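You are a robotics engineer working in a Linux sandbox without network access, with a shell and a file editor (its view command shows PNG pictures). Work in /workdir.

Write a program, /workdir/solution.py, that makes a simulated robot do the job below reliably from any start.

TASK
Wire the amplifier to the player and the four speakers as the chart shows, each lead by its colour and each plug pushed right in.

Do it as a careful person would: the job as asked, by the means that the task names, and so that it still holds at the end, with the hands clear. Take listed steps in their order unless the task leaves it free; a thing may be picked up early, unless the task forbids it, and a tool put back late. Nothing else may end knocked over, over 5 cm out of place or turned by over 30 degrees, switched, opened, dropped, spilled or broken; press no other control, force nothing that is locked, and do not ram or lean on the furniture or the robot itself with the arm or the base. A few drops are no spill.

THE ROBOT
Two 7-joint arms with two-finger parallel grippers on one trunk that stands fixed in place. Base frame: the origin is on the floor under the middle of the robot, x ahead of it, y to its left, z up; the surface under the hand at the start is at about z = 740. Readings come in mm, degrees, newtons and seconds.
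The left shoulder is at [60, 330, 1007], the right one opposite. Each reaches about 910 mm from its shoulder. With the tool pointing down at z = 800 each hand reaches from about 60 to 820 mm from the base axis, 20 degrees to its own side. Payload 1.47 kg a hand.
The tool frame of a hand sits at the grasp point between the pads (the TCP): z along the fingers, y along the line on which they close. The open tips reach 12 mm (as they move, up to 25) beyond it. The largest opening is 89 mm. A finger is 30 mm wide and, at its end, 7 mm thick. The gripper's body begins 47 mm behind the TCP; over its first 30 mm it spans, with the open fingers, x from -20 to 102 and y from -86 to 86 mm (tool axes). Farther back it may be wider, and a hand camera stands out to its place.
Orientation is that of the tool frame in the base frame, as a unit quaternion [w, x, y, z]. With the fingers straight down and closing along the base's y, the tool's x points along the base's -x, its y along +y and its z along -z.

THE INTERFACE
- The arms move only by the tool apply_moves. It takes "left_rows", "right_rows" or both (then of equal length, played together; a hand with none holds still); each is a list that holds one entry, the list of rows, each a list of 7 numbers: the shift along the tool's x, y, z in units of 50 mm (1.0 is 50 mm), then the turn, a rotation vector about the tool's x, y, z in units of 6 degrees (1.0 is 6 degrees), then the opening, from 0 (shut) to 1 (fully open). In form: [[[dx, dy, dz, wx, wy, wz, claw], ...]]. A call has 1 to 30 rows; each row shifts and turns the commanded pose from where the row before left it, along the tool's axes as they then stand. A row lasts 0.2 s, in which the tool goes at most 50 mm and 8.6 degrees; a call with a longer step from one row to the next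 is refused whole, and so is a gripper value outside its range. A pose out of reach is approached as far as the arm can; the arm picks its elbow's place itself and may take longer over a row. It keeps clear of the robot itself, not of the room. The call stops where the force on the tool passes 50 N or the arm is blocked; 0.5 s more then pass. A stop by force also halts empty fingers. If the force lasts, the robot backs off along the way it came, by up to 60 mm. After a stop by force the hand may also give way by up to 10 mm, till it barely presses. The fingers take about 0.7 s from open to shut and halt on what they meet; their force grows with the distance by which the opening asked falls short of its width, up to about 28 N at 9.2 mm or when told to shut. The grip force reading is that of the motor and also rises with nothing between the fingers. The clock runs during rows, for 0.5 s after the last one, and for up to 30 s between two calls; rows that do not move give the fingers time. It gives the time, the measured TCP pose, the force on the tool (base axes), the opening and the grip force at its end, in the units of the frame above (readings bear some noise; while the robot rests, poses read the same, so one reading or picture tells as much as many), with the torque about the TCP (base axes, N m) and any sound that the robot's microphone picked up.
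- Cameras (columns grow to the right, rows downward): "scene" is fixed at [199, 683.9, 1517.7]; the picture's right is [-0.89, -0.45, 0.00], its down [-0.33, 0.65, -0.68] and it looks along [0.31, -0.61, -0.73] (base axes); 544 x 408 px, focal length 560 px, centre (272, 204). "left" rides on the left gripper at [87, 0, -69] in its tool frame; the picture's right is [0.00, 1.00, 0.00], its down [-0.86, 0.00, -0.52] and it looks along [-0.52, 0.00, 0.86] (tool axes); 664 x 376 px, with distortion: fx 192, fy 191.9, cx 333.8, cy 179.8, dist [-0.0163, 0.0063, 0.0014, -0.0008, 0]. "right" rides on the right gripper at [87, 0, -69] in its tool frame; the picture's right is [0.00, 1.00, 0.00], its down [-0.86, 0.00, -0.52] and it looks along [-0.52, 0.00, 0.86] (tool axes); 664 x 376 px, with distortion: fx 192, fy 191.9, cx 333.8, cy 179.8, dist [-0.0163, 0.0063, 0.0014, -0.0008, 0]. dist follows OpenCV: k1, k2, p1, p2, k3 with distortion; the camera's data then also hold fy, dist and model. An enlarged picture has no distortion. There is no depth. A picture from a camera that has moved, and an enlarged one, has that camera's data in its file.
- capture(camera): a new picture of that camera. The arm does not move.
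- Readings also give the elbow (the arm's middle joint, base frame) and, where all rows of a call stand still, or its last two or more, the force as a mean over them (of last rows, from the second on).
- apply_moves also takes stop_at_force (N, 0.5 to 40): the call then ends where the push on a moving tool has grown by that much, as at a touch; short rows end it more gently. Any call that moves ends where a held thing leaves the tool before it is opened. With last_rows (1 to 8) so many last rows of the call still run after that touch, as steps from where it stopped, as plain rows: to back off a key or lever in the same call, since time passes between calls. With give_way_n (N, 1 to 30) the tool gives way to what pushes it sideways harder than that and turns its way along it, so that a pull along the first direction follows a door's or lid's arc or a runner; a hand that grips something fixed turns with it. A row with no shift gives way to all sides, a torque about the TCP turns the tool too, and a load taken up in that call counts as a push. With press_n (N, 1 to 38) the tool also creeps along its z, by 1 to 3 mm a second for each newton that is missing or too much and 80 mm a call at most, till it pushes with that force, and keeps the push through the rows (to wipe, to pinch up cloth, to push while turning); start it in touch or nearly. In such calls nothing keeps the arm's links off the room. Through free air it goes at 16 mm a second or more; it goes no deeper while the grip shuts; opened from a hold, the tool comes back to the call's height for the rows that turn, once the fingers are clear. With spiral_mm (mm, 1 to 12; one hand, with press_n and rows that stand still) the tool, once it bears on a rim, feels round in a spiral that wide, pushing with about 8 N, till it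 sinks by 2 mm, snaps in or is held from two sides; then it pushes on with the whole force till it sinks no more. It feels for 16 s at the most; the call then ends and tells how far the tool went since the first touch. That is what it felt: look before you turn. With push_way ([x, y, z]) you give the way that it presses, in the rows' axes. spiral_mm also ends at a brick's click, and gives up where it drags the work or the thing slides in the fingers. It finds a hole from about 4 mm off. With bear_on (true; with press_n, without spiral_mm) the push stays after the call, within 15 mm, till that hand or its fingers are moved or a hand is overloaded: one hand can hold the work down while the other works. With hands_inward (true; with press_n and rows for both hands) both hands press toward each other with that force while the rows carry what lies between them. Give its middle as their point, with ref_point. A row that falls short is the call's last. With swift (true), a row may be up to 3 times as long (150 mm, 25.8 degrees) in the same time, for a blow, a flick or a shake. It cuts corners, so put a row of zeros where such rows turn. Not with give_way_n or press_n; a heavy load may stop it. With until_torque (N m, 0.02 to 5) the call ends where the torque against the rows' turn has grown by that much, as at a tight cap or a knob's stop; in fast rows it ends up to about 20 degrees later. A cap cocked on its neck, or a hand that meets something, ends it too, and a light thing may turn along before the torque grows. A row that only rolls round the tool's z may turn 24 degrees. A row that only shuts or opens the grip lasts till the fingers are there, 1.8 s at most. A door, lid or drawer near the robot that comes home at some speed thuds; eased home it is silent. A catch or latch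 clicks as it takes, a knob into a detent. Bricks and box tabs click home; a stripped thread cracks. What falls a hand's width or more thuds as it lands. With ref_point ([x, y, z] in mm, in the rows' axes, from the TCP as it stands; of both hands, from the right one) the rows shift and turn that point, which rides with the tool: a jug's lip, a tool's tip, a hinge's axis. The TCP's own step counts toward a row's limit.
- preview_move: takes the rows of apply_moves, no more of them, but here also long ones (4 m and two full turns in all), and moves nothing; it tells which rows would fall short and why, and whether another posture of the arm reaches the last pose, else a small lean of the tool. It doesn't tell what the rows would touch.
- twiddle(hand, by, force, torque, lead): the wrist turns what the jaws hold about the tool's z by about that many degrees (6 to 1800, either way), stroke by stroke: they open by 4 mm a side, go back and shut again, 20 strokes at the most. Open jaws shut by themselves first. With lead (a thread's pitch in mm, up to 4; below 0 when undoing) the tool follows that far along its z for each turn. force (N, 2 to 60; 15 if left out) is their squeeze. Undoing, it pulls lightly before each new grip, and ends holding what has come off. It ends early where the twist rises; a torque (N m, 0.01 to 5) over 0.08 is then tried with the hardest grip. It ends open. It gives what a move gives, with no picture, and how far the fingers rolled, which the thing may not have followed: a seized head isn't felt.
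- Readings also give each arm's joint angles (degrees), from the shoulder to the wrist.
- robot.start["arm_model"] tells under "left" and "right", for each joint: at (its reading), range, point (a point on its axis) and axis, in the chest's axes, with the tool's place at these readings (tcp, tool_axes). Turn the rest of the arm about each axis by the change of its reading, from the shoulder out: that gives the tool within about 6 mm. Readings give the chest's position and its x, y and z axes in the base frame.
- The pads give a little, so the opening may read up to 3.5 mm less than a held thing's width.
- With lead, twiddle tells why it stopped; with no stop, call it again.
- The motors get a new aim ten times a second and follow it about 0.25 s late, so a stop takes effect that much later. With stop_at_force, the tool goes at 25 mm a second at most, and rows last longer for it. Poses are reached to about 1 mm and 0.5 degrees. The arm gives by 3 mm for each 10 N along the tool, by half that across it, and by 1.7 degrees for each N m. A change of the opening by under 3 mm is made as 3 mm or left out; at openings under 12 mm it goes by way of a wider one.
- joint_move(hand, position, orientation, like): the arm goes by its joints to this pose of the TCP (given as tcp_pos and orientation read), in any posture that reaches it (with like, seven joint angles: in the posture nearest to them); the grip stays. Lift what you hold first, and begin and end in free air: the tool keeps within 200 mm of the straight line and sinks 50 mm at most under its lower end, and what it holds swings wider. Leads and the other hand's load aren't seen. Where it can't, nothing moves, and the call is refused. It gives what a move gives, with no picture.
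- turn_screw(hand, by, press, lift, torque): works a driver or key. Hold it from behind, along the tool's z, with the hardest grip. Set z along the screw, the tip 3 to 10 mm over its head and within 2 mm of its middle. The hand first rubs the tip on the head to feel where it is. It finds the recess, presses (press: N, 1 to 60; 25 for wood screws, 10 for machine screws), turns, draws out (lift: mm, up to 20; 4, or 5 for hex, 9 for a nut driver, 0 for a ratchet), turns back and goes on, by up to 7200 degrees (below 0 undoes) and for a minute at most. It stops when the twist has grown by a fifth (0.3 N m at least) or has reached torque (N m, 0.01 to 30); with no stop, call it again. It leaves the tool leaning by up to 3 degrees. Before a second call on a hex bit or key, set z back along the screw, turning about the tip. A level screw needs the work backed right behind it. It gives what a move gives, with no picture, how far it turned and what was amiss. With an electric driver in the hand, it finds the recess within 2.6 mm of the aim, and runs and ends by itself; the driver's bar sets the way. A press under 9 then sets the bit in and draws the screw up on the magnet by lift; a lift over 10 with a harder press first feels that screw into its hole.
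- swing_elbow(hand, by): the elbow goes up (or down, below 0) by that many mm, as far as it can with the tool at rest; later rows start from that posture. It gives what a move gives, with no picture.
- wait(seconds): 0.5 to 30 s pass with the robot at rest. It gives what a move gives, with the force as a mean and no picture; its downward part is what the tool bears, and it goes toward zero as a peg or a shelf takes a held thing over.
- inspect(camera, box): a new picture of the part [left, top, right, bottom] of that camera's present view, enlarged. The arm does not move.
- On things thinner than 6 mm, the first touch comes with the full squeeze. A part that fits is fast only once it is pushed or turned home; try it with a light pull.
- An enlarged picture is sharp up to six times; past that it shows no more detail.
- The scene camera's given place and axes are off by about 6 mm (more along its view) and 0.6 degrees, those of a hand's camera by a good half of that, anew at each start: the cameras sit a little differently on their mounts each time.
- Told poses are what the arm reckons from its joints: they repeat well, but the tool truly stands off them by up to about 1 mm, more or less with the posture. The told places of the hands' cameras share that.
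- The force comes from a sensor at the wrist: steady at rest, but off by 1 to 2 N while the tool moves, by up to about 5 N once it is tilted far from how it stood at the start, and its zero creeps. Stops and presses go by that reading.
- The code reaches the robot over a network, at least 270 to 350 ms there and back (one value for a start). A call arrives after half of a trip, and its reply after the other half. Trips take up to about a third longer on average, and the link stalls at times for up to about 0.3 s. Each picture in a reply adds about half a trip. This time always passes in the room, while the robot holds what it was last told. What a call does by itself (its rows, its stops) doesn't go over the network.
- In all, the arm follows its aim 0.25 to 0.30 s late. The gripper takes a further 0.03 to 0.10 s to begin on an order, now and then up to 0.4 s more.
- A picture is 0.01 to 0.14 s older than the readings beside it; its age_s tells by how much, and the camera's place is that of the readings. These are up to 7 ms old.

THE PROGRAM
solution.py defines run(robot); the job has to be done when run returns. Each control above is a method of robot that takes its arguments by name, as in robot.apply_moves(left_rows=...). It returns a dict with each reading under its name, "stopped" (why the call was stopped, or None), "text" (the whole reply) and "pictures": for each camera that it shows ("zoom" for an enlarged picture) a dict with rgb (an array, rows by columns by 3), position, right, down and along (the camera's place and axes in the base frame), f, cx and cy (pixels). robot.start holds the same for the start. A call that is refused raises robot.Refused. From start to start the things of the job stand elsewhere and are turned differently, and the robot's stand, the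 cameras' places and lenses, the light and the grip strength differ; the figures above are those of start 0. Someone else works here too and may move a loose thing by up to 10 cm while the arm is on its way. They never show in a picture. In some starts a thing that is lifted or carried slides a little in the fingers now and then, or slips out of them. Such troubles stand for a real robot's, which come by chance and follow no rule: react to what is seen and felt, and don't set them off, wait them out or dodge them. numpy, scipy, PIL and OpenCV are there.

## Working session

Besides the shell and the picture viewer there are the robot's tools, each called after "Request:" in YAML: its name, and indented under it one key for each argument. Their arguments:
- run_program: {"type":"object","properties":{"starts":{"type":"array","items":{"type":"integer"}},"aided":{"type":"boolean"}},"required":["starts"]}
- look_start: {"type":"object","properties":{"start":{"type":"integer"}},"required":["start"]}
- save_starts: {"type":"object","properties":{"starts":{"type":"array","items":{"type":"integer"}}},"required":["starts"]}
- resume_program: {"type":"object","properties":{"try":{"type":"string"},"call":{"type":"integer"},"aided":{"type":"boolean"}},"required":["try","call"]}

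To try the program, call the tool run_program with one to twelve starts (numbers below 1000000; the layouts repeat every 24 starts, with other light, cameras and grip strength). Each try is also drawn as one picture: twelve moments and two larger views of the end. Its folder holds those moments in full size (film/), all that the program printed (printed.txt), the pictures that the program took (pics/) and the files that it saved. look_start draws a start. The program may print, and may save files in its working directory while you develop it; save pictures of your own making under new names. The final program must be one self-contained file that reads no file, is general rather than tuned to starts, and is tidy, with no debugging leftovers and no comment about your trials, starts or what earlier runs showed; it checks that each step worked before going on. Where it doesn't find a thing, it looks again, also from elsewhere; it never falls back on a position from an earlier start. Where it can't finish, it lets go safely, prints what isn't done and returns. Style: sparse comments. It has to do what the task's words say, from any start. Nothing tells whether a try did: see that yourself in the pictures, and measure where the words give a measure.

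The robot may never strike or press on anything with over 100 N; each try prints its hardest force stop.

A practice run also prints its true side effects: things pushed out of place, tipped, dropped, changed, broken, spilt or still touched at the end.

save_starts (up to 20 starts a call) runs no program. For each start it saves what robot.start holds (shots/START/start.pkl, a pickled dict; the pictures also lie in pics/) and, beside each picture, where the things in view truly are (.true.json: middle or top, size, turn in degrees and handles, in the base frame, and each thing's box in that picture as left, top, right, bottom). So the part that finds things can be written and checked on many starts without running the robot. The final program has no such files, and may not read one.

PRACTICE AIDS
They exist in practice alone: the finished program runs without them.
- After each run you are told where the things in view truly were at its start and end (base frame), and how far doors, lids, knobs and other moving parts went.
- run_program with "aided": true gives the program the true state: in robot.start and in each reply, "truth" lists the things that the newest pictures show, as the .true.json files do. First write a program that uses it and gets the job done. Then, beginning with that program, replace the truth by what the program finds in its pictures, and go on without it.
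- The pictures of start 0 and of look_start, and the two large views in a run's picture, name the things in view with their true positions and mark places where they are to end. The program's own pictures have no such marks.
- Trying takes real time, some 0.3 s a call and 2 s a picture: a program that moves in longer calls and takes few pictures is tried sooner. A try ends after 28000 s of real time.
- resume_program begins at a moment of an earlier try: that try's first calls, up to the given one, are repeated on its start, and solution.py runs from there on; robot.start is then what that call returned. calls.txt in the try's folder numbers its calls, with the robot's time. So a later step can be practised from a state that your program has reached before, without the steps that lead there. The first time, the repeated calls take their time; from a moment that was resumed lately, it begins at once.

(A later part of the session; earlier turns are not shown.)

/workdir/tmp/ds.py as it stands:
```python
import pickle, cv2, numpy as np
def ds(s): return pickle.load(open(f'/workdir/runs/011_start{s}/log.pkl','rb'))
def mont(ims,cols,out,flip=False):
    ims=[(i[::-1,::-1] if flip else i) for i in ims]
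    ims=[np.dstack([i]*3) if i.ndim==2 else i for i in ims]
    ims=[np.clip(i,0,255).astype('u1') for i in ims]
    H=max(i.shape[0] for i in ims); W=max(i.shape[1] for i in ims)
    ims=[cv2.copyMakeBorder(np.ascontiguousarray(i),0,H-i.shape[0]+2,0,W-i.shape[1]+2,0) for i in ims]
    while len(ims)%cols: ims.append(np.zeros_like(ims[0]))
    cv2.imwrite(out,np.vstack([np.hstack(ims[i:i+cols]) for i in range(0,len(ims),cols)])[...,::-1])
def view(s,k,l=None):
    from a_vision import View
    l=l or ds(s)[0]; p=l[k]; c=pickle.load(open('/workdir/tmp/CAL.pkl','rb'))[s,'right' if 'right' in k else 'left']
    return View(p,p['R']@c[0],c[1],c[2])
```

```bash
cd /workdir && python tmp/sm.py '019_*' -f
```

```text
== 019_start0
   cal0.66 cal0.26 push:AMP push:FL push:RL push:PLA push:FR push:RR
  [131] blue S v9 ((387.4,83.6,745.7),-98.6,-1.09,0.83) g0.40 l (260.8,0,12,18) (direct) h20.7/12.0 s-2.60 LAY0.46 !!the plug has shifted in the fingers(v10) R(F,None) R(F,None)
  [207] blue S v20 ((400.7,341.6,749.6),67.2,-16.0,0.82) g0.00 l (67.2,0,12,23) (direct) h21.0/12.0 s0.40 d7.7 d10.3 d16.9 R(T,-0.40)
  [258] blue S v28 ((373.7,174.3,746.5),-82.7,-2.48,0.81) g7.8 l (277.1,0,8,18) (direct) !!a finger landed on something(v28) R(F,None)
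  [304] blue S v37 ((373.4,174.5,747.6),-82.7,-2.59,0.83) g8.0 l (276.7,0,12,18) (direct) !!a finger landed on something(v37) R(F,None)
  [349] blue S v46 ((373.6,174.4,747.0),-82.5,-3.9,0.83) g8.4 l (276.8,0,-22,18) () h20.9/12.0 LAY0.88
  [400] blue S v52 ((358.3,129.1,746.0),-76.0,-1.10,0.81) g0.83 l (284.1,0,8,23) (direct) h21.5/11.2 s-2.00 d8.1 d14.0 R(T,0.00)
  [463] red S v60 ((418.1,-25.8,746.4),75.6,-3.8,0.79) g0.33 l (76.5,0,12,18) (direct) h19.6/12.0 s1.00 d9.6 d14.9 R(T,-0.20)
  [510] red S v68 ((380.5,-16.9,745.7),71.6,-5.7,0.78) g0.00 l (72.5,0,12,23) (direct) h20.3/11.2 s-0.40 d8.8 d13.9 R(T,-0.20)
  [562] white S v76 ((360.5,179.5,745.6),-93.8,-0.83,0.78) g0.28 r (-94.1,0,12,23) (direct) h20.3/12.0 s-1.40 d8.1 d10.1 d15.8 R(T,0.40)
  [623] white S v84 ((301.5,127.7,744.3),-111.6,11.3,0.82) g0.00 r (-111.6,0,12,23) (direct) h26.6/11.2 LAY0.72
  [677] white S v90 ((326.6,63.1,746.1),-61.8,-6.2,0.88) g0.00 r (-61.3,0,12,23) (direct) h20.6/11.2 s-2.20 d1.60 SPIRAL7.3 d11.0 d16.3 R(T,0.20)
  [739] yellow S v98 ((273.2,110.9,746.3),90.7,-4.9,0.83) g0.32 r (-270.3,0,12,23) (direct) h20.9/12.0 s1.60 d11.7 d16.6 R(T,-0.80)
  [821] yellow S v106 ((234.4,64.8,746.5),104.1,-1.72,0.79) g0.00 l (103.9,0,12,23) (direct) h19.9/11.2 s-1.20 d7.7 d9.2 d11.9 R(F,4.0) R(T,-0.40)
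  [901] green S v115 ((281.2,186.3,746.8),-116.5,-1.76,0.71) g0.26 l (243.8,0,12,18) (direct) h20.3/12.0 s-1.40 d8.4 d14.0 R(T,0.00)
  [974] green S v124 ((275.7,258.7,746.3),-110.4,-2.01,0.77) g0.19 l (250.1,0,12,23) (direct) h20.1/11.2 s-2.00 d9.2 d14.4 R(T,-0.40)
  [1038] purple S v132 ((280.6,19.5,746.2),104.9,-4.5,0.86) g0.17 r (-256.0,0,12,23) (direct) h22.6/12.0 LAY1.60
  [1100] purple S v138 ((309.3,65.7,744.4),78.5,1.79,0.86) g0.10 r (-281.6,0,12,23) (direct) h20.8/12.0 s0.40 d8.9 d11.0 d17.6 R(T,-0.60)
  [1185] purple S v146 ((237.1,-3.1,745.2),108.3,-2.24,0.81) g0.00 l (108.0,0,12,23) (direct) h21.1/11.2 s-0.00 d8.1 d10.3 d16.9 R(T,0.20).... R(T,None).......
  [1304] purple SSSSSSS v174 ((472.2,30.2,784.7),-0.56,2.86,0.67) !!the purple plug does not show as a loose one(v174) R(F,0.00) R(T,-0.60)........... END [1405] 12
   attempts 19 lay 4
== 019_start1
   cal0.46 cal0.56 push:AMP push:FL push:RL push:PLA push:FR push:RR
  [156] blue S v11 ((436.6,144.8,746.7),-97.0,-3.2,0.83) g1.70 l (262.5,14,12,18) (direct) h23.6/11.3 LAY1.67
  [209] blue S v17 ((421.3,223.0,745.5),-33.1,-3.7,0.80) g0.00 l (325.9,0,12,23) (direct) h20.9/12.0 s-1.00 d9.0 d10.9 d15.5 R(T,-0.60)
  [276] blue S v25 ((379.8,199.5,746.2),-65.8,-3.5,0.81) g1.77 l (293.5,0,-22,23) () h21.0/11.3 LAY0.64
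  [330] blue S v31 ((416.3,261.2,745.8),-39.3,-3.7,0.80) g0.28 l (319.7,0,12,23) (direct) h21.2/11.3 s-2.00 d1.59 SPIRAL9.7 d10.8 d15.4 R(T,0.20)
  [409] red S v40 ((436.3,63.2,746.0),92.2,-2.29,0.76) g1.39 l (93.0,-14,12,18) (direct) h23.7/11.3 LAY0.95
  [451] red S v46 ((409.5,83.9,747.5),46.1,-7.4,0.77) g0.59 r (46.8,0,12,18) (direct) h21.4/12.0 s-1.40 d9.3 d15.4 R(T,-0.40)
  [518] red S v56 ((398.4,106.1,745.2),67.5,-0.49,0.76) g0.00 l (67.4,0,12,23) (direct) h20.5/11.3 s0.60 d1.29 SPIRAL8.6 d10.1 d14.8 R(T,-0.40)
  [573] white S v64 ((349.6,214.7,745.6),-64.5,-2.52,0.73) g1.79 l (295.8,0,-16,18) () h21.9/12.0 LAY0.69
  [637] white S v70 ((411.2,171.7,747.0),-22.9,-1.55,0.93) g0.00 l (-22.6,0,12,23) (direct) h21.1/11.5 s-0.60 d8.1 d14.3 R(T,0.20)
  [682] white S v78 ((340.1,83.6,743.9),-81.3,-2.24,0.80) g1.38 r (-81.2,0,3,23) () h20.7/11.5 LAY0.80
  [738] white S v86 ((416.3,9.6,748.5),-28.1,-14.1,0.90) g0.07 l (-28.1,0,8,23) (direct) h21.5/11.3 s-0.20 d8.2 d10.0 d15.6 R(T,0.40)
  [789] yellow S v94 ((360.2,23.6,744.7),64.4,-7.3,0.48) g2.19 r (-292.6,0,38,23) (crowded,covered) h22.6/2.30 LAY2.44
  [856] yellow S v102 ((347.2,12.2,745.0),72.1,0.44,0.81) g2.25 r (-288.1,0,38,23) (crowded) h22.3/2.80 LAY1.38
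  [926] yellow S v109 ((364.7,-79.6,746.1),33.9,-3.2,0.77) g0.00 r (34.6,0,12,23) (direct) h20.4/12.0 s-1.60 d9.3 d11.0 d16.1 R(T,-0.20)
  [994] yellow S v118 ((325.0,13.7,745.8),74.9,-1.92,0.74) g0.90 l (74.9,0,8,18) (direct) h21.0/11.5 s0.40 d8.7 d15.0 R(T,-0.20)
  [1048] green SSSS v130 ((389.9,0.18,746.0),-61.1,-0.70,0.57) g2.15 l (299.4,0,-8,23) (crowded,covered) h21.8/12.0 LAY5.1
  [1107] green SSSSS v140 ((391.5,1.35,746.2),-62.1,0.93,0.55) g2.24 l (296.4,0,-8,23) (crowded,covered) h22.5/12.0 LAY5.1
  [1167] green SSSSS v150 ((391.8,1.00,746.1),-63.8,18.3,0.49) g2.36 l (296.2,0,-8,23) (covered) !!a finger landed on something(v150) R(F,None) R(F,None)
  [1247] green SSSSS v164 ((395.5,1.43,745.2),-62.6,13.6,0.49) g2.38 l (297.4,0,-8,23) (covered) h24.9/11.5 LAY5.1
  [1310] green SSSSS !!the green plug is not where it was(v174) R(F,None) R(F,None)
  [1379] green SSSSSSS !!the green plug is not where it was(v190) R(F,None) R(F,None)
  [1460] green SSSSSSS v206 ((297.5,-12.9,746.1),-96.1,-0.31,0.71) g0.48 l (263.8,0,16,18) (direct) h22.8/12.0 s-0.80 d9.2 d15.7 R(T,-0.20)
  [1565] green S v214 ((377.6,170.8,746.3),-76.4,-1.48,0.72) g0.18 l (283.5,0,12,23) (direct) h20.6/12.0 s-2.20 d8.4 d10.3 d14.8 R(T,-0.20)
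  [1632] purple S v222 ((268.4,105.0,744.9),98.6,-4.0,0.84) g0.11 r (-262.1,0,12,23) (direct) h20.9/12.0 s-0.60 d9.5 d14.9 R(T,-0.60) push:PLA
  [1741] purple S v232 ((244.5,3.7,746.4),108.1,-2.98,0.81) g0.00 l (107.6,0,12,23) (direct) h21.4/11.3 s0.40 d10.1 d14.5 R(T,0.00)............ END [1848] 12
   attempts 25 lay 10
== 019_start4
   cal0.43 cal0.53 slid:FL push:AMP push:FL push:FR push:RR
  [148] blue S v11 ((520.7,81.8,745.2),-102.4,-0.59,0.81) g1.39 l (257.4,9,16,18) (direct) h22.2/11.5 LAY1.13
  [195] blue S v18 ((473.4,96.5,745.5),-69.7,-2.01,0.81) g0.23 l (289.8,0,12,23) (direct) h21.0/11.3 s-1.20 d10.6 d15.3 R(T,-0.20)
  [243] blue S v26 ((452.9,129.7,745.4),-48.2,-2.23,0.79) g1.53 l (310.9,0,-8,23) () h21.0/11.5 LAY0.81
  [284] blue S v32 ((499.5,159.5,746.1),-16.8,-3.5,0.80) g0.00 l (-17.4,0,12,23) (direct) h21.5/11.5 s-0.80 d12.5 d16.2 R(T,-0.20)
  [347] red S v40 ((518.6,-41.5,746.1),80.9,-3.6,0.76) g0.66 l (81.7,0,16,18) (direct) h21.0/12.0 s-1.00 d10.4 d16.3 R(T,-0.20)
  [404] red S v48 ((487.1,-9.3,745.5),50.0,-4.4,0.77) g0.00 l (51.1,0,12,23) (direct) h20.8/11.3 s-2.00 d8.9 d10.7 d15.7 R(T,-0.40)
  [456] white S v56 ((442.3,248.5,745.9),-124.0,3.8,0.80) g1.53 l (235.0,0,-8,23) (covered) h20.8/12.0 LAY1.13
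  [496] white S v62 ((447.1,206.3,745.4),-131.5,-0.80,0.72) g0.29 l (228.5,0,12,23) (direct) h20.1/12.0 s-1.20 d10.2 d14.8 R(T,0.20)
  [548] white S v70 ((410.8,253.7,745.9),170.6,-1.63,0.90) g0.26 l (170.6,0,12,23) (direct) h20.4/11.3 s-1.60 d10.2 d15.1 R(T,0.40)
  [619] yellow S v78 ((418.8,112.2,745.6),82.8,-1.78,0.74) g0.27 r (-277.0,0,12,23) (direct) h21.0/12.0 s-0.80 d9.7 d15.1 R(T,-0.60)
  [703] yellow S v86 ((384.1,69.2,746.1),90.1,-4.5,0.73) g1.53 l (90.9,0,-8,23) () h20.7/11.3 LAY0.46
  [745] yellow S v92 ((442.7,104.0,746.1),36.6,-4.7,0.76) g0.01 l (37.4,0,12,23) (direct) h20.2/12.0 s-1.80 d9.4 d15.1 R(T,-0.20)
  [792] green S v100 ((380.5,199.9,745.3),-106.2,-1.80,0.76) g4.8 l (253.2,0,-22,18) () h20.8/12.0 LAY1.15
  [840] green S v106 ((441.1,215.0,745.3),-70.6,-0.68,0.72) g0.00 l (289.3,0,12,23) (direct) h20.1/12.0 s-1.00 d8.4 d14.4 R(T,-0.60)
  [899] green S v114 ((370.5,245.3,744.7),-114.6,0.87,0.75) g0.15 l (245.6,0,12,23) (direct) h20.3/11.3 s-1.60 d9.4 d14.7 R(T,-0.40)
  [953] purple SSSSSS v127 ((437.4,-6.9,743.3),-82.8,-2.90,0.28) !!the purple plug does not show as a loose one(v127) R(F,None) R(F,None)
  [1036] purple SSSSSSS v143 ((432.9,34.4,745.3),100.2,-1.57,0.62) g2.60 r (-259.3,0,38,23) (crowded) h21.9/5.3 LAY1.51
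  [1123] purple SSSSSSS v155 ((424.5,-77.0,745.2),-28.6,7.2,0.31) g1.54 r (-28.2,0,12,23) (covered) !!the fingers closed to 3.2 mm(v155) R(F,None) R(F,None)
  [1205] purple S v165 ((417.7,-72.0,755.3),-23.0,-5.7,0.33) g1.50 r (-23.0,0,12,23) (covered) !!the fingers closed to 0.0 mm(v165) R(F,None) R(F,None)
  [1255] purple S v175 ((377.6,12.0,745.7),79.5,-5.8,0.54) g3.1 l (80.1,0,38,23) (crowded) h22.8/2.80 LAY0.62
  [1301] purple S v181 ((377.9,45.0,745.6),-144.5,7.5,0.39) g1.87 r (-145.9,0,12,23) (direct,crowded) h22.1/11.5 LAY1.35
  [1353] purple S v187 ((310.6,-7.6,748.3),130.0,-9.7,0.85) g0.58 r (-229.6,0,12,23) (direct) h20.7/11.3 s-2.40 d1.53 SPIRAL8.2 d11.7 d15.9 R(T,-0.40)
  [1449] purple S v195 ((332.4,-34.6,749.0),112.9,-19.4,0.82) g0.08 l (112.9,0,12,23) (direct) h22.3/12.0 LAY0.69
  [1494] purple S v201 ((368.2,-45.7,746.2),19.2,-4.7,0.78) g0.08 l (20.3,0,12,23) (direct) h20.4/12.0 s-1.20 d10.0 d15.1 R(T,0.00)............ END [1593] 12
   attempts 24 lay 9
== 019_start10
   cal0.45 cal0.28 slid:FL push:AMP push:FL push:PLA push:FR push:RR
  [140] blue S v11 ((435.8,155.7,744.9),-95.2,1.04,0.77) g1.40 l (265.0,14,16,18) (direct) h23.5/11.2 LAY1.35
  [193] blue S v17 ((378.0,218.9,746.4),-20.6,-5.5,0.73) g2.18 l (-21.7,0,-22,18) () h20.9/12.2 LAY0.53
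  [232] blue S v23 ((394.1,260.6,746.0),0.74,-5.5,0.77) g0.00 l (1.50,0,12,23) (direct) h21.3/11.2 s-1.60 d11.1 d16.1 R(T,-0.80)
  [283] blue S v31 ((367.9,224.8,744.3),-77.7,0.20,0.76) g0.35 l (282.1,0,12,18) (direct) h20.7/11.2 s-0.80 d8.8 d15.4 R(T,-0.20)
  [344] red S v39 ((424.8,38.7,746.7),79.8,-5.7,0.78) g1.05 l (80.9,-9,12,18) (direct) h22.0/11.2 LAY1.18
  [385] red S v45 ((410.8,100.4,746.5),6.0,-6.9,0.78) g0.00 l (6.5,0,12,23) (direct) h20.3/11.2 s-2.60 LAY0.60 !!the plug has shifted in the fingers(v46) R(F,None) R(F,None)
  [444] red S v56 ((415.0,146.7,746.7),6.9,-7.7,0.78) g0.00 l (7.3,0,12,23) (direct) h20.1/11.2 s-2.20 d9.0 d14.4 R(T,-0.40)
  [496] red S v64 ((400.5,54.1,746.8),-32.6,-5.1,0.80) g0.25 r (-33.6,0,8,18) (direct) h22.3/11.5 LAY1.20
  [547] red S v70 ((427.7,88.2,747.7),5.3,-3.2,0.79) g0.00 r (5.4,0,12,23) (direct) h21.3/12.2 s-0.60 d2.09 SPIRAL14.9 R(T,-0.80)
  [614] white S v78 ((346.3,202.1,745.6),-76.1,-1.79,0.79) g0.28 r (-76.0,0,12,23) (direct) h20.5/12.2 s0.40 d10.6 d12.6 d17.0 R(F,10.6) <left the tool> R(T,0.40)
  [700] white S v87 ((284.7,127.4,744.7),-114.7,2.21,0.74) g1.48 r (-115.1,0,29,23) () h20.9/6.4 LAY0.80
  [752] white S v93 ((287.8,78.1,748.6),-39.9,-14.3,0.93) g0.00 r (-39.9,0,12,23) (direct) h21.2/11.5 s-0.40 d8.9 d13.9 R(T,1.20)
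  [808] yellow S v101 ((365.5,124.3,746.2),97.6,-0.24,0.79) g0.74 r (-262.2,0,8,18) (direct) h22.4/11.2 LAY1.60
  [867] yellow S v107 ((324.5,115.9,745.8),80.1,-0.13,0.76) g0.32 r (79.7,0,12,23) (direct) h20.4/11.2 s-3.6 LAY0.57 !!the plug has shifted in the fingers(v108) R(F,None) R(F,None)
  [947] yellow S v118 ((400.9,-133.7,746.7),-7.2,-5.1,0.77) g0.00 r (-8.3,0,12,23) (direct) h20.5/11.2 s-1.60 d1.06 SPIRAL7.9 d10.4 d15.5 R(T,-0.40)
  [1006] yellow S v126 ((324.0,-3.4,746.3),97.8,-5.3,0.77) g0.00 l (98.7,0,12,23) (direct) h19.8/11.2 s-1.20 d8.9 d9.9 d17.5 R(T,0.00)
  [1067] green S v134 ((267.5,138.6,745.6),-83.9,-2.78,0.72) g0.00 l (277.0,0,12,23) (direct) h20.1/12.2 s-0.40 d7.6 d11.7 d18.1 R(T,-0.40)
  [1146] green S v142 ((287.7,241.1,744.6),-106.9,-3.6,0.66) g0.19 l (253.8,0,12,23) (direct) h20.6/11.2 s-0.80 d8.1 d11.8 d18.5 R(T,-0.20)
  [1211] purple S v150 ((279.5,33.3,746.3),95.1,-2.33,0.84) g0.11 r (-265.7,0,12,23) (direct) h21.3/12.2 s-2.40 LAY4.1 !!the plug has shifted in the fingers(v151) R(F,None) R(F,None)
  [1314] purple S v161 ((411.9,-192.6,745.3),0.17,-1.61,0.75) g0.00 r (0.51,0,12,23) (direct) h20.4/12.2 s-1.20 d8.6 d14.4 R(T,-0.40)
  [1369] purple S v169 ((240.9,-16.0,743.7),102.8,0.17,0.77) g0.00 l (102.8,0,12,23) (direct) h20.9/11.2 s-0.80 d11.4 d15.3 R(T,-0.20)......... R(T,None)..
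  [1483] green SS v192 ((449.1,245.6,784.6),-9.9,7.3,0.41) g0.00 l (-9.9,0,12,23) (direct) !!the fingers closed to 5.8 mm(v192) R(F,0.00) R(T,-0.60)........... END [1566] 12
   attempts 22 lay 9
```

View /workdir/runs/019_start10/film.png

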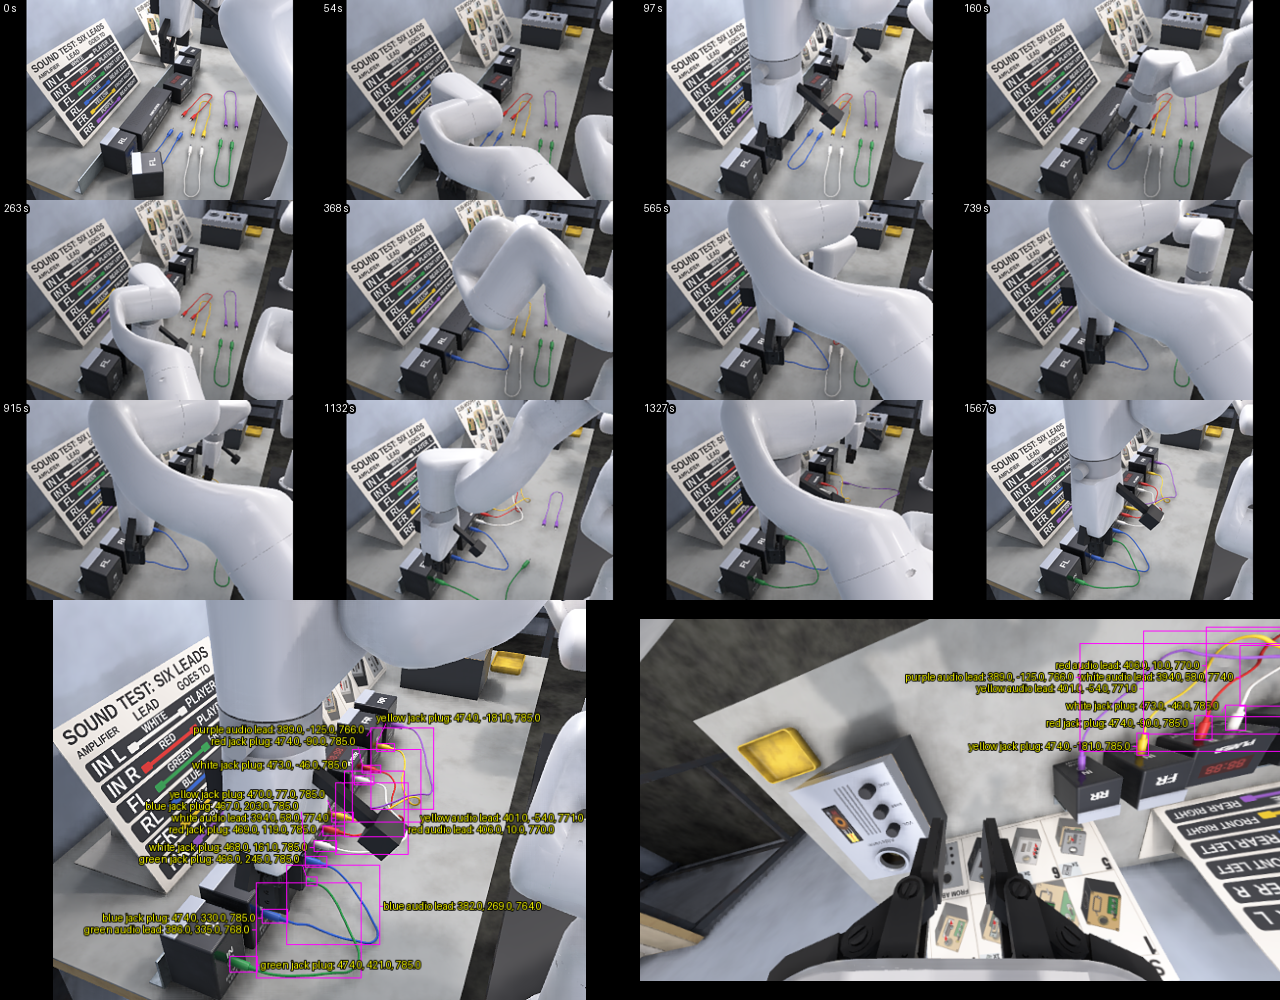

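```bash
cd /workdir && grep -n -B3 -A1 "RESULT.*None" runs/019_start0/log.txt | grep -v "^--" | tail -12 | cut -c1-220; grep -n -B3 -A1 "RESULT.*True None" runs/019_start10/log.txt | cut -c1-220; cat tmp/vw.py
```

```text
213:[296] RESULT blue (AMPLIFIER,63.0) False None
214-    l t298 n1 aim(458.1,201.4,890.0) yaw0/0/0 at(458.0,201.5,890.1) F(-0.10,0.50,-0.70) T(-0.08,-0.02,0.01) w23.6 j-64,76,106,129,-70,93,-113  
256-    l t342 n6 aim(457.7,201.5,878.0) yaw0/0/0 at(457.0,201.9,877.2) F(-0.40,-0.20,0.00) T(0.03,-0.04,0.02) w23.6 j-64,77,104,129,-71,93,-112  
257-    view 40
258-[342] gap blue -2.00 0.45 0.02 ring (-0.70,-0.45,0.00) 0.42
259:[342] RESULT blue (AMPLIFIER,63.0) False None
260-    l t344 n1 aim(457.4,201.7,890.0) yaw0/0/0 at(458.2,201.8,890.0) F(-0.20,0.50,-0.10) T(-0.07,-0.03,0.00) w23.6 j-63,76,106,128,-70,93,-112  
953-    r t1261 n2 aim(457.5,32.8,878.0) yaw-0/0/0 at(457.3,32.3,878.0) F(-0.40,0.70,0.30) T(-0.11,-0.07,-0.03) w24.0 j-20,56,83,104,-58,76,-102  
954-    view 155
955-[1261] gap purple 11.4 0.59 0.00 ring (11.5,-4.9,0.00) 0.16
956:[1261] RESULT purple (AMPLIFIER,-105.0) True None
957-    r t1263 n1 aim(457.5,74.8,878.0) yaw-0/0/0 at(457.7,74.3,877.9) F(-0.20,0.30,0.10) T(-0.05,-0.04,-0.03) w24.0 j-10,57,79,97,-57,77,-101  
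1109-    l t1459 n1 aim(458.0,242.1,878.0) yaw-0/0/0 at(457.0,241.6,878.3) F(-0.10,-0.20,-1.30) T(0.00,0.02,-0.05) w23.7 j-68,86,108,131,-76,101,-115  
1110-    view 183
1111-[1458] gap green 11.6 0.59 0.00 ring (9.8,5.0,0.00) 0.16
1112:[1458] RESULT green (AMPLIFIER,105.0) True None
1113-    l t1460 n2 aim(455.9,329.7,878.0) yaw-0/0/0 at(455.9,329.6,877.9) F(-0.10,-0.40,-0.90) T(0.03,0.02,-0.03) w23.7 j-81,90,109,133,-77,104,-126  
import sys, pickle, cv2, numpy as np
sys.path[:0]=['/workdir/tmp','/workdir/src']
from ds import mont
import glob
def rundir(r): return r if '/' in r else glob.glob('/workdir/runs/%s'%r)[0]
def views(run):
    out={}
    with open(rundir(run)+'/views.pkl','rb') as f:
        while True:
            try: v=pickle.load(f)
            except EOFError: break
            out[v[0]]=v
    return out
def getview(V,n):
    from a_vision import View
    _,p,sh,roll,cast,pos,frame,w,side=V[n]; p=dict(p); p['rgb']=cv2.imdecode(p['rgb'],1); v=View(p,sh,roll,cast); v.tcp,v.frame,v.width=pos,frame,w; return v
if __name__=='__main__':
    ims=[]
    for a in sys.argv[1:]:
        if 'start' in a: V=views(a); tag=a; continue
        im=cv2.imdecode(V[int(a)][1]['rgb'],1)[::-1,::-1].copy(); cv2.putText(im,tag[4:]+' '+a,(3,16),0,.55,(255,255,0),2); ims.append(im)
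    if len(ims)>6: ims=[cv2.resize(i,None,fx=.7,fy=.7,interpolation=cv2.INTER_AREA) for i in ims]
    mont(ims,2 if len(ims)<=6 else 3,'/workdir/tmp/m0.png')
```

```bash
cd /workdir && for s in 0 1 4 10; do grep " gap " runs/019_start$s/log.txt | tail -26 | awk '{printf "%s:%s/%s/%s/%s/q%s  ", $3,$4,$5,$6,$8,$9} END {print ""}'; echo; done
```

```text
purple:0.20/0.50/1.00/(-0.18,0.59,0.00)/q0.18  purple:-0.60/0.53/1.00/(-0.70,0.19,0.00)/q0.18  yellow:-0.80/0.61/1.00/(-0.49,-0.55,0.00)/q0.20  red:-0.20/0.47/1.00/(0.14,0.06,0.00)/q0.18  white:0.20/0.47/1.00/(-0.98,-0.27,0.00)/q0.20  purple:11.4/0.59/0.00/(11.5,-4.9,0.00)/q0.16  yellow:-0.40/0.76/1.00/(0.03,-0.05,0.00)/q0.16  red:-0.20/0.74/1.00/(-0.46,-0.53,0.00)/q0.18  white:0.20/0.58/0.95/(-0.35,-0.41,0.00)/q0.21  blue:-0.20/0.64/1.00/(-0.53,-0.01,0.00)/q0.19  green:-0.20/0.71/1.00/(-0.35,-0.40,0.00)/q0.22  blue:-0.20/0.67/1.00/(0.32,0.87,0.00)/q0.20  green:0.00/0.63/1.00/(0.15,-0.10,0.00)/q0.21  purple:0.00/0.50/1.00/(-0.99,-0.59,0.00)/q0.20  purple:-0.60/0.56/1.00/(-0.82,0.47,0.00)/q0.18  yellow:-0.60/0.61/1.00/(-0.97,-0.23,0.00)/q0.19  red:-0.40/0.51/1.00/(0.01,-0.54,0.00)/q0.18  white:0.20/0.46/1.00/(-0.85,-0.22,0.00)/q0.20  purple:-0.20/0.48/1.00/(-0.65,-0.45,0.00)/q0.16  yellow:-0.60/0.76/1.00/(-0.65,-0.19,0.00)/q0.16  red:-0.40/0.72/1.00/(-0.89,-0.65,0.00)/q0.18  white:0.20/0.59/0.93/(-0.78,-0.26,0.00)/q0.21  blue:-0.20/0.64/1.00/(-1.01,-0.52,0.00)/q0.19  green:-0.20/0.72/1.00/(-0.56,-0.60,0.00)/q0.21  blue:-0.20/0.68/1.00/(0.27,0.81,0.00)/q0.21  green:0.00/0.65/1.00/(0.18,-0.26,0.00)/q0.22  

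white:0.20/0.45/1.00/(0.03,0.09,0.00)/q0.18  white:0.40/0.45/1.00/(0.33,1.95,0.00)/q0.18  yellow:-0.20/0.52/1.00/(1.16,-1.52,0.00)/q0.16  yellow:-0.20/0.64/1.00/(0.83,0.98,0.00)/q0.16  green:-0.60/0.17/0.00/(2.14,0.30,0.00)/q0.43  green:0.60/0.12/0.00/(1.05,-0.29,0.00)/q0.38  green:-0.40/0.24/0.00/(2.20,-0.00,0.00)/q0.45  green:15.4/0.10/0.00/(0.92,-0.75,0.00)/q0.38  green:9.6/0.23/0.00/(2.28,0.09,0.00)/q0.45  green:1.80/0.23/0.00/(0.91,-0.21,0.00)/q0.39  green:-0.20/0.61/1.00/(0.26,0.10,0.00)/q0.21  green:-0.20/0.61/1.00/(0.49,0.72,0.00)/q0.15  purple:-0.60/0.47/1.00/(0.85,0.23,0.00)/q0.16  purple:0.00/0.48/1.00/(0.45,0.32,0.00)/q0.18  purple:-0.60/0.52/1.00/(0.34,1.04,0.00)/q0.18  yellow:-0.60/0.48/1.00/(0.27,-0.86,0.00)/q0.17  red:-0.40/0.47/1.00/(-2.07,1.74,0.00)/q0.14  white:0.00/0.35/1.00/(-1.62,0.67,0.00)/q0.15  purple:-0.20/0.47/1.00/(-2.51,-2.11,0.00)/q0.16  yellow:-0.40/0.67/1.00/(-2.11,-2.11,0.00)/q0.16  red:-0.20/0.64/1.00/(-1.09,-0.37,0.00)/q0.17  white:0.20/0.44/1.00/(-0.84,-0.52,0.00)/q0.18  blue:0.20/0.57/1.00/(-0.39,-0.28,0.00)/q0.17  green:-0.20/0.64/1.00/(-0.09,0.01,0.00)/q0.17  blue:-0.20/0.61/1.00/(-0.02,-0.70,0.00)/q0.19  green:-0.40/0.64/1.00/(1.17,-0.23,0.00)/q0.21  

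white:0.20/0.53/0.97/(0.16,-0.26,0.00)/q0.18  white:0.40/0.47/0.95/(0.54,1.86,0.00)/q0.18  yellow:-0.60/0.52/1.00/(0.54,-0.33,0.00)/q0.19  yellow:-0.20/0.65/1.00/(0.91,0.68,0.00)/q0.18  green:-0.60/0.74/1.00/(0.00,-1.76,0.00)/q0.21  green:-0.40/0.65/1.00/(0.78,0.22,0.00)/q0.17  purple:-2.20/0.35/0.00/(-1.64,-0.57,0.00)/q0.38  purple:-2.40/0.33/0.00/(-1.31,-1.21,0.00)/q0.39  purple:-2.40/0.30/0.00/(-1.69,-0.69,0.00)/q0.38  purple:-2.60/0.36/0.00/(0.73,-0.31,0.00)/q0.38  purple:-2.40/0.31/0.00/(-1.86,-0.47,0.00)/q0.38  purple:7.4/0.33/0.00/(0.65,-0.58,0.00)/q0.39  purple:-0.40/0.56/1.00/(0.67,0.73,0.00)/q0.19  purple:0.00/0.50/1.00/(0.95,-0.25,0.00)/q0.18  purple:-0.20/0.50/1.00/(0.42,-0.43,0.00)/q0.18  yellow:-0.80/0.53/1.00/(-0.65,-0.57,0.00)/q0.19  red:-0.20/0.50/1.00/(-2.10,1.91,0.00)/q0.21  white:0.40/0.39/0.99/(-0.90,1.80,0.00)/q0.21  purple:-0.20/0.47/1.00/(-0.89,-0.28,0.00)/q0.16  yellow:-0.60/0.69/1.00/(-1.24,-0.87,0.00)/q0.16  red:-0.40/0.65/1.00/(-1.25,-1.02,0.00)/q0.14  white:-0.20/0.49/0.97/(-1.06,-0.29,0.00)/q0.17  blue:-0.20/0.60/1.00/(-0.82,-0.41,0.00)/q0.15  green:-0.40/0.65/1.00/(-1.11,-1.07,0.00)/q0.16  blue:-0.60/0.64/1.00/(0.18,-0.28,0.00)/q0.19  green:-0.20/0.73/1.00/(-0.10,-1.20,0.00)/q0.20  

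purple:-0.20/0.51/1.00/(1.14,-0.32,0.00)/q0.15  purple:-0.60/0.52/1.00/(-0.74,-1.76,0.00)/q0.17  yellow:-0.60/0.54/1.00/(-0.74,-2.87,0.00)/q0.18  red:-0.20/0.50/1.00/(-1.96,-0.53,0.00)/q0.17  white:1.00/0.52/0.81/(-1.72,-0.67,0.00)/q0.19  purple:-0.20/0.49/1.00/(-0.86,-0.78,0.00)/q0.16  yellow:-0.40/0.74/1.00/(-0.76,-0.36,0.00)/q0.17  red:-0.60/0.69/1.00/(-2.02,0.06,0.00)/q0.14  white:0.00/0.53/0.95/(-1.92,-0.56,0.00)/q0.18  blue:-0.60/0.63/1.00/(-2.23,-0.42,0.00)/q0.15  green:11.6/0.59/0.00/(9.8,5.0,0.00)/q0.16  blue:-0.80/0.67/1.00/(-0.12,0.50,0.00)/q0.18  green:-0.40/0.69/1.00/(-0.24,1.41,0.00)/q0.20  green:0.00/0.69/1.00/(-9.8,2.49,0.00)/q0.22  purple:-0.60/0.53/1.00/(-0.84,-1.51,0.00)/q0.17  yellow:-0.60/0.54/1.00/(-0.65,-2.77,0.00)/q0.19  red:-0.20/0.49/1.00/(-1.51,-0.61,0.00)/q0.19  white:0.80/0.54/0.79/(-1.83,-0.45,0.00)/q0.20  purple:0.00/0.47/1.00/(-3.6,2.67,0.00)/q0.23  yellow:-0.20/0.68/1.00/(-4.8,2.61,0.00)/q0.22  red:-0.20/0.65/1.00/(-6.4,2.64,0.00)/q0.19  white:0.40/0.53/0.92/(-7.7,2.58,0.00)/q0.21  blue:0.00/0.65/1.00/(-8.7,2.49,0.00)/q0.21  green:0.00/0.69/1.00/(-9.8,2.47,0.00)/q0.21  blue:-0.60/0.63/1.00/(-0.01,-0.02,0.00)/q0.18  green:-0.40/0.70/1.00/(0.21,1.61,0.00)/q0.20  
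```

```bash
cd /workdir && python tmp/vw.py 019_start0 155 174 019_start10 183 192 019_start0 156 154
```

```text
(no output)
```

View /workdir/tmp/m0.png

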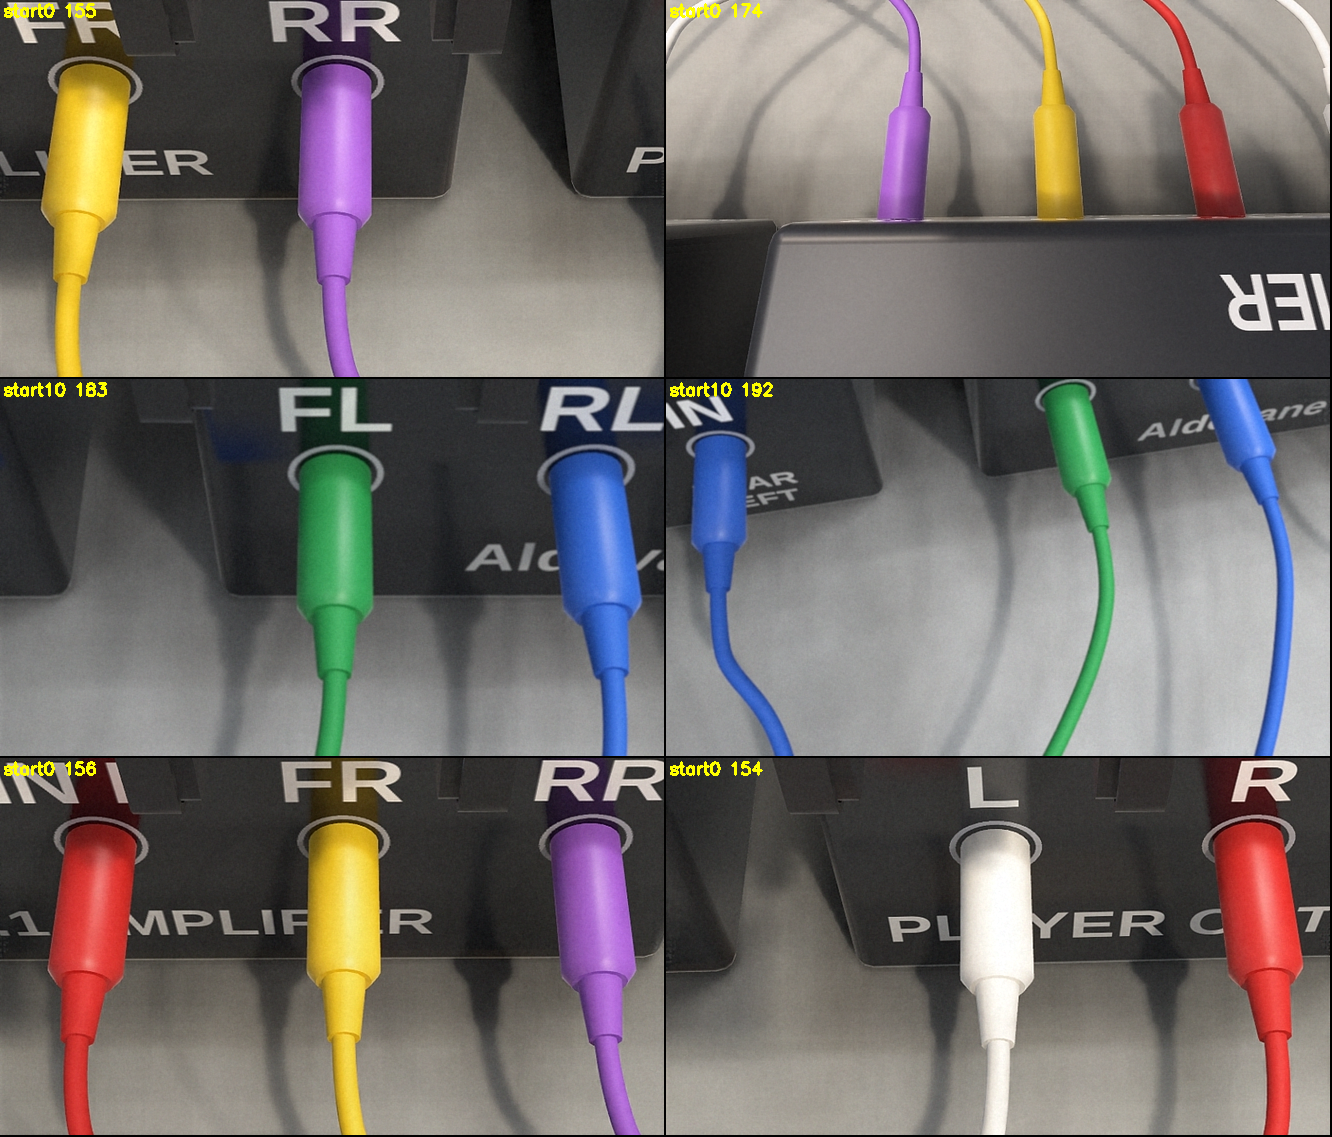

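```bash
cd /workdir && python tmp/vw.py 019_start1 3 62 68 76 92 116 125 130 140 150 174 204
```

```text
(no output)
```

View /workdir/tmp/m0.png

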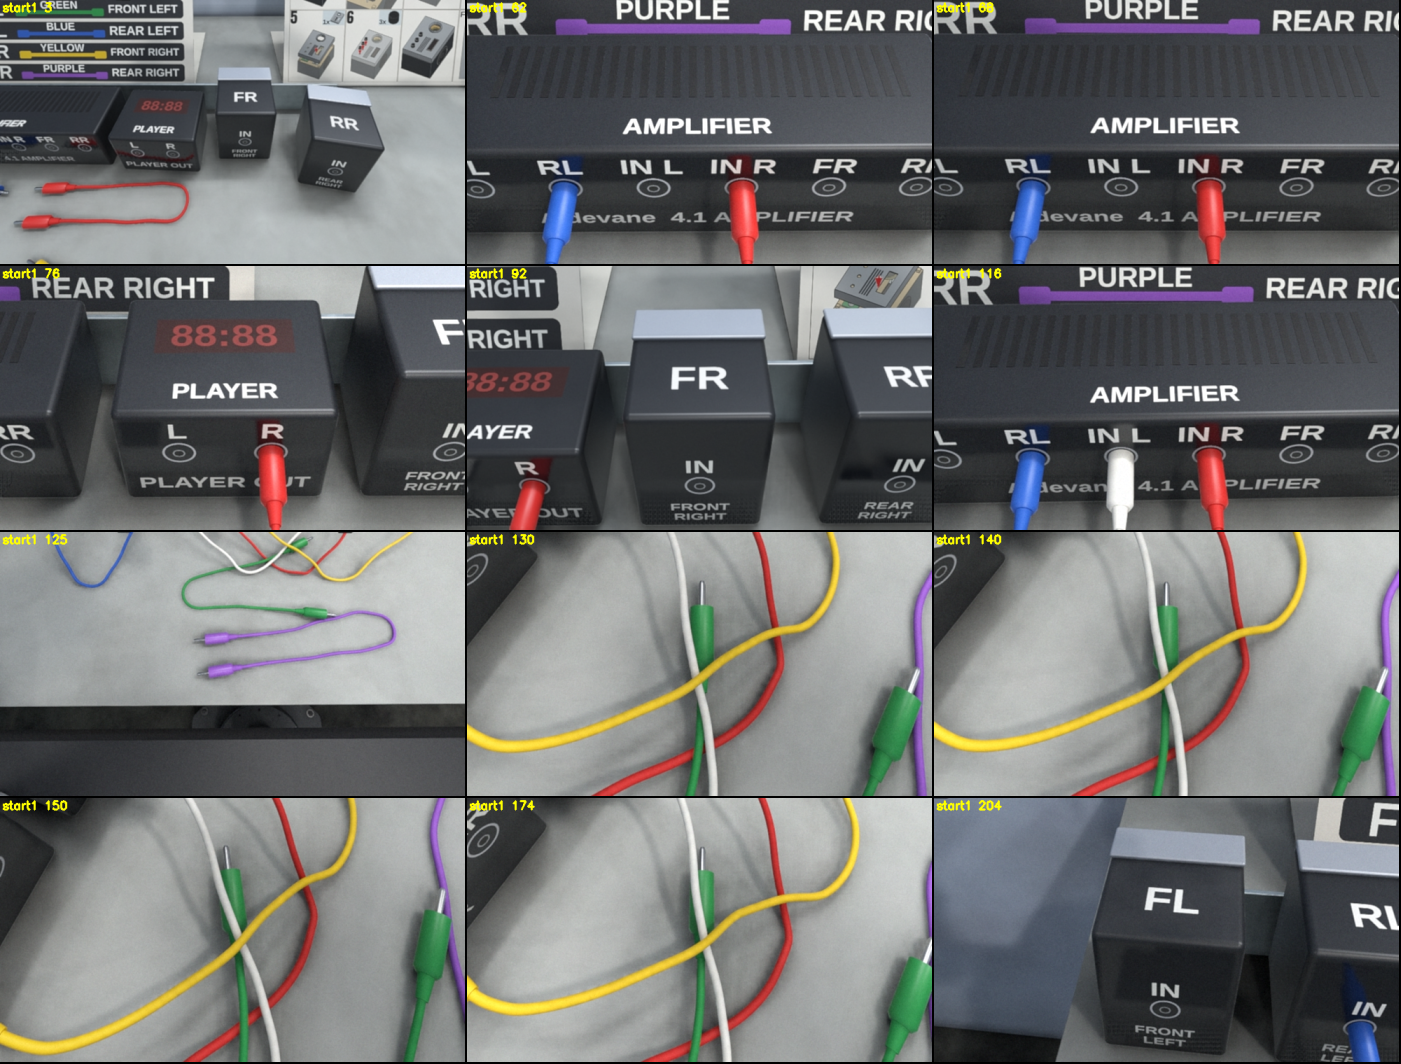

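```bash
cd /workdir && grep -n "search purple" -B1 runs/019_start4/log.txt | grep -v "^--" | cut -c1-130 | head -40; python tmp/vw.py 019_start4 120 121 127 143 155 165 175 181 187 019_start0 28 46 25
```

```text
713-    view 119
714:[953] search purple (((438.7,-11.9),-90.0,0.92),((419.7,39.1),110.0,0.86))
718-    view 120
719:[962] search purple (((437.7,-12.9),-90.0,0.93),((419.7,39.1),110.0,0.87))
721-    view 121
722:[965] search purple ()
725-    view 122
726:[972] search purple (((437.7,-11.9),-90.0,0.92),((416.7,43.1),110.0,0.89))
729-    view 123
730:[978] search purple (((425.7,43.1),-20.0,0.76))
733-    view 124
734:[984] search purple (((436.7,-12.9),-90.0,0.95),((416.7,43.1),110.0,0.89))
781-    view 134
782:[1036] search purple (((417.7,41.1),110.0,0.88),((432.7,37.1),100.0,0.81))
784-    view 135
785:[1038] search purple (((418.7,40.4),110.0,0.87),((431.7,32.4),100.0,0.82))
787-    view 136
788:[1041] search purple (((418.7,40.4),110.0,0.87),((432.7,34.4),100.0,0.80))
791-    view 137
792:[1048] search purple ()
797-    view 138
798:[1057] search purple (((416.7,43.4),110.0,0.89),((432.7,39.4),100.0,0.82))
801-    view 139
802:[1063] search purple (((425.7,44.4),-20.0,0.73))
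805-    view 140
806:[1068] search purple (((416.7,42.4),110.0,0.89),((432.7,38.4),100.0,0.81))
842-    view 146
843:[1123] search purple (((380.7,-57.6),150.0,0.92),((375.7,9.4),80.0,0.89))
845-    view 147
846:[1125] search purple (((381.7,-57.6),150.0,0.94),((375.7,8.4),80.0,0.87))
848-    view 148
849:[1128] search purple (((381.7,-57.6),150.0,0.92),((375.7,9.4),80.0,0.88))
852-    view 149
853:[1135] search purple ()
856-    view 150
857:[1142] search purple (((420.7,-77.6),-20.0,0.90),((389.7,4.4),70.0,0.89))
860-    view 151
861:[1148] search purple ()
864-    view 152
865:[1154] search purple (((423.7,-79.6),-20.0,0.97),((375.7,12.4),80.0,0.88))
```

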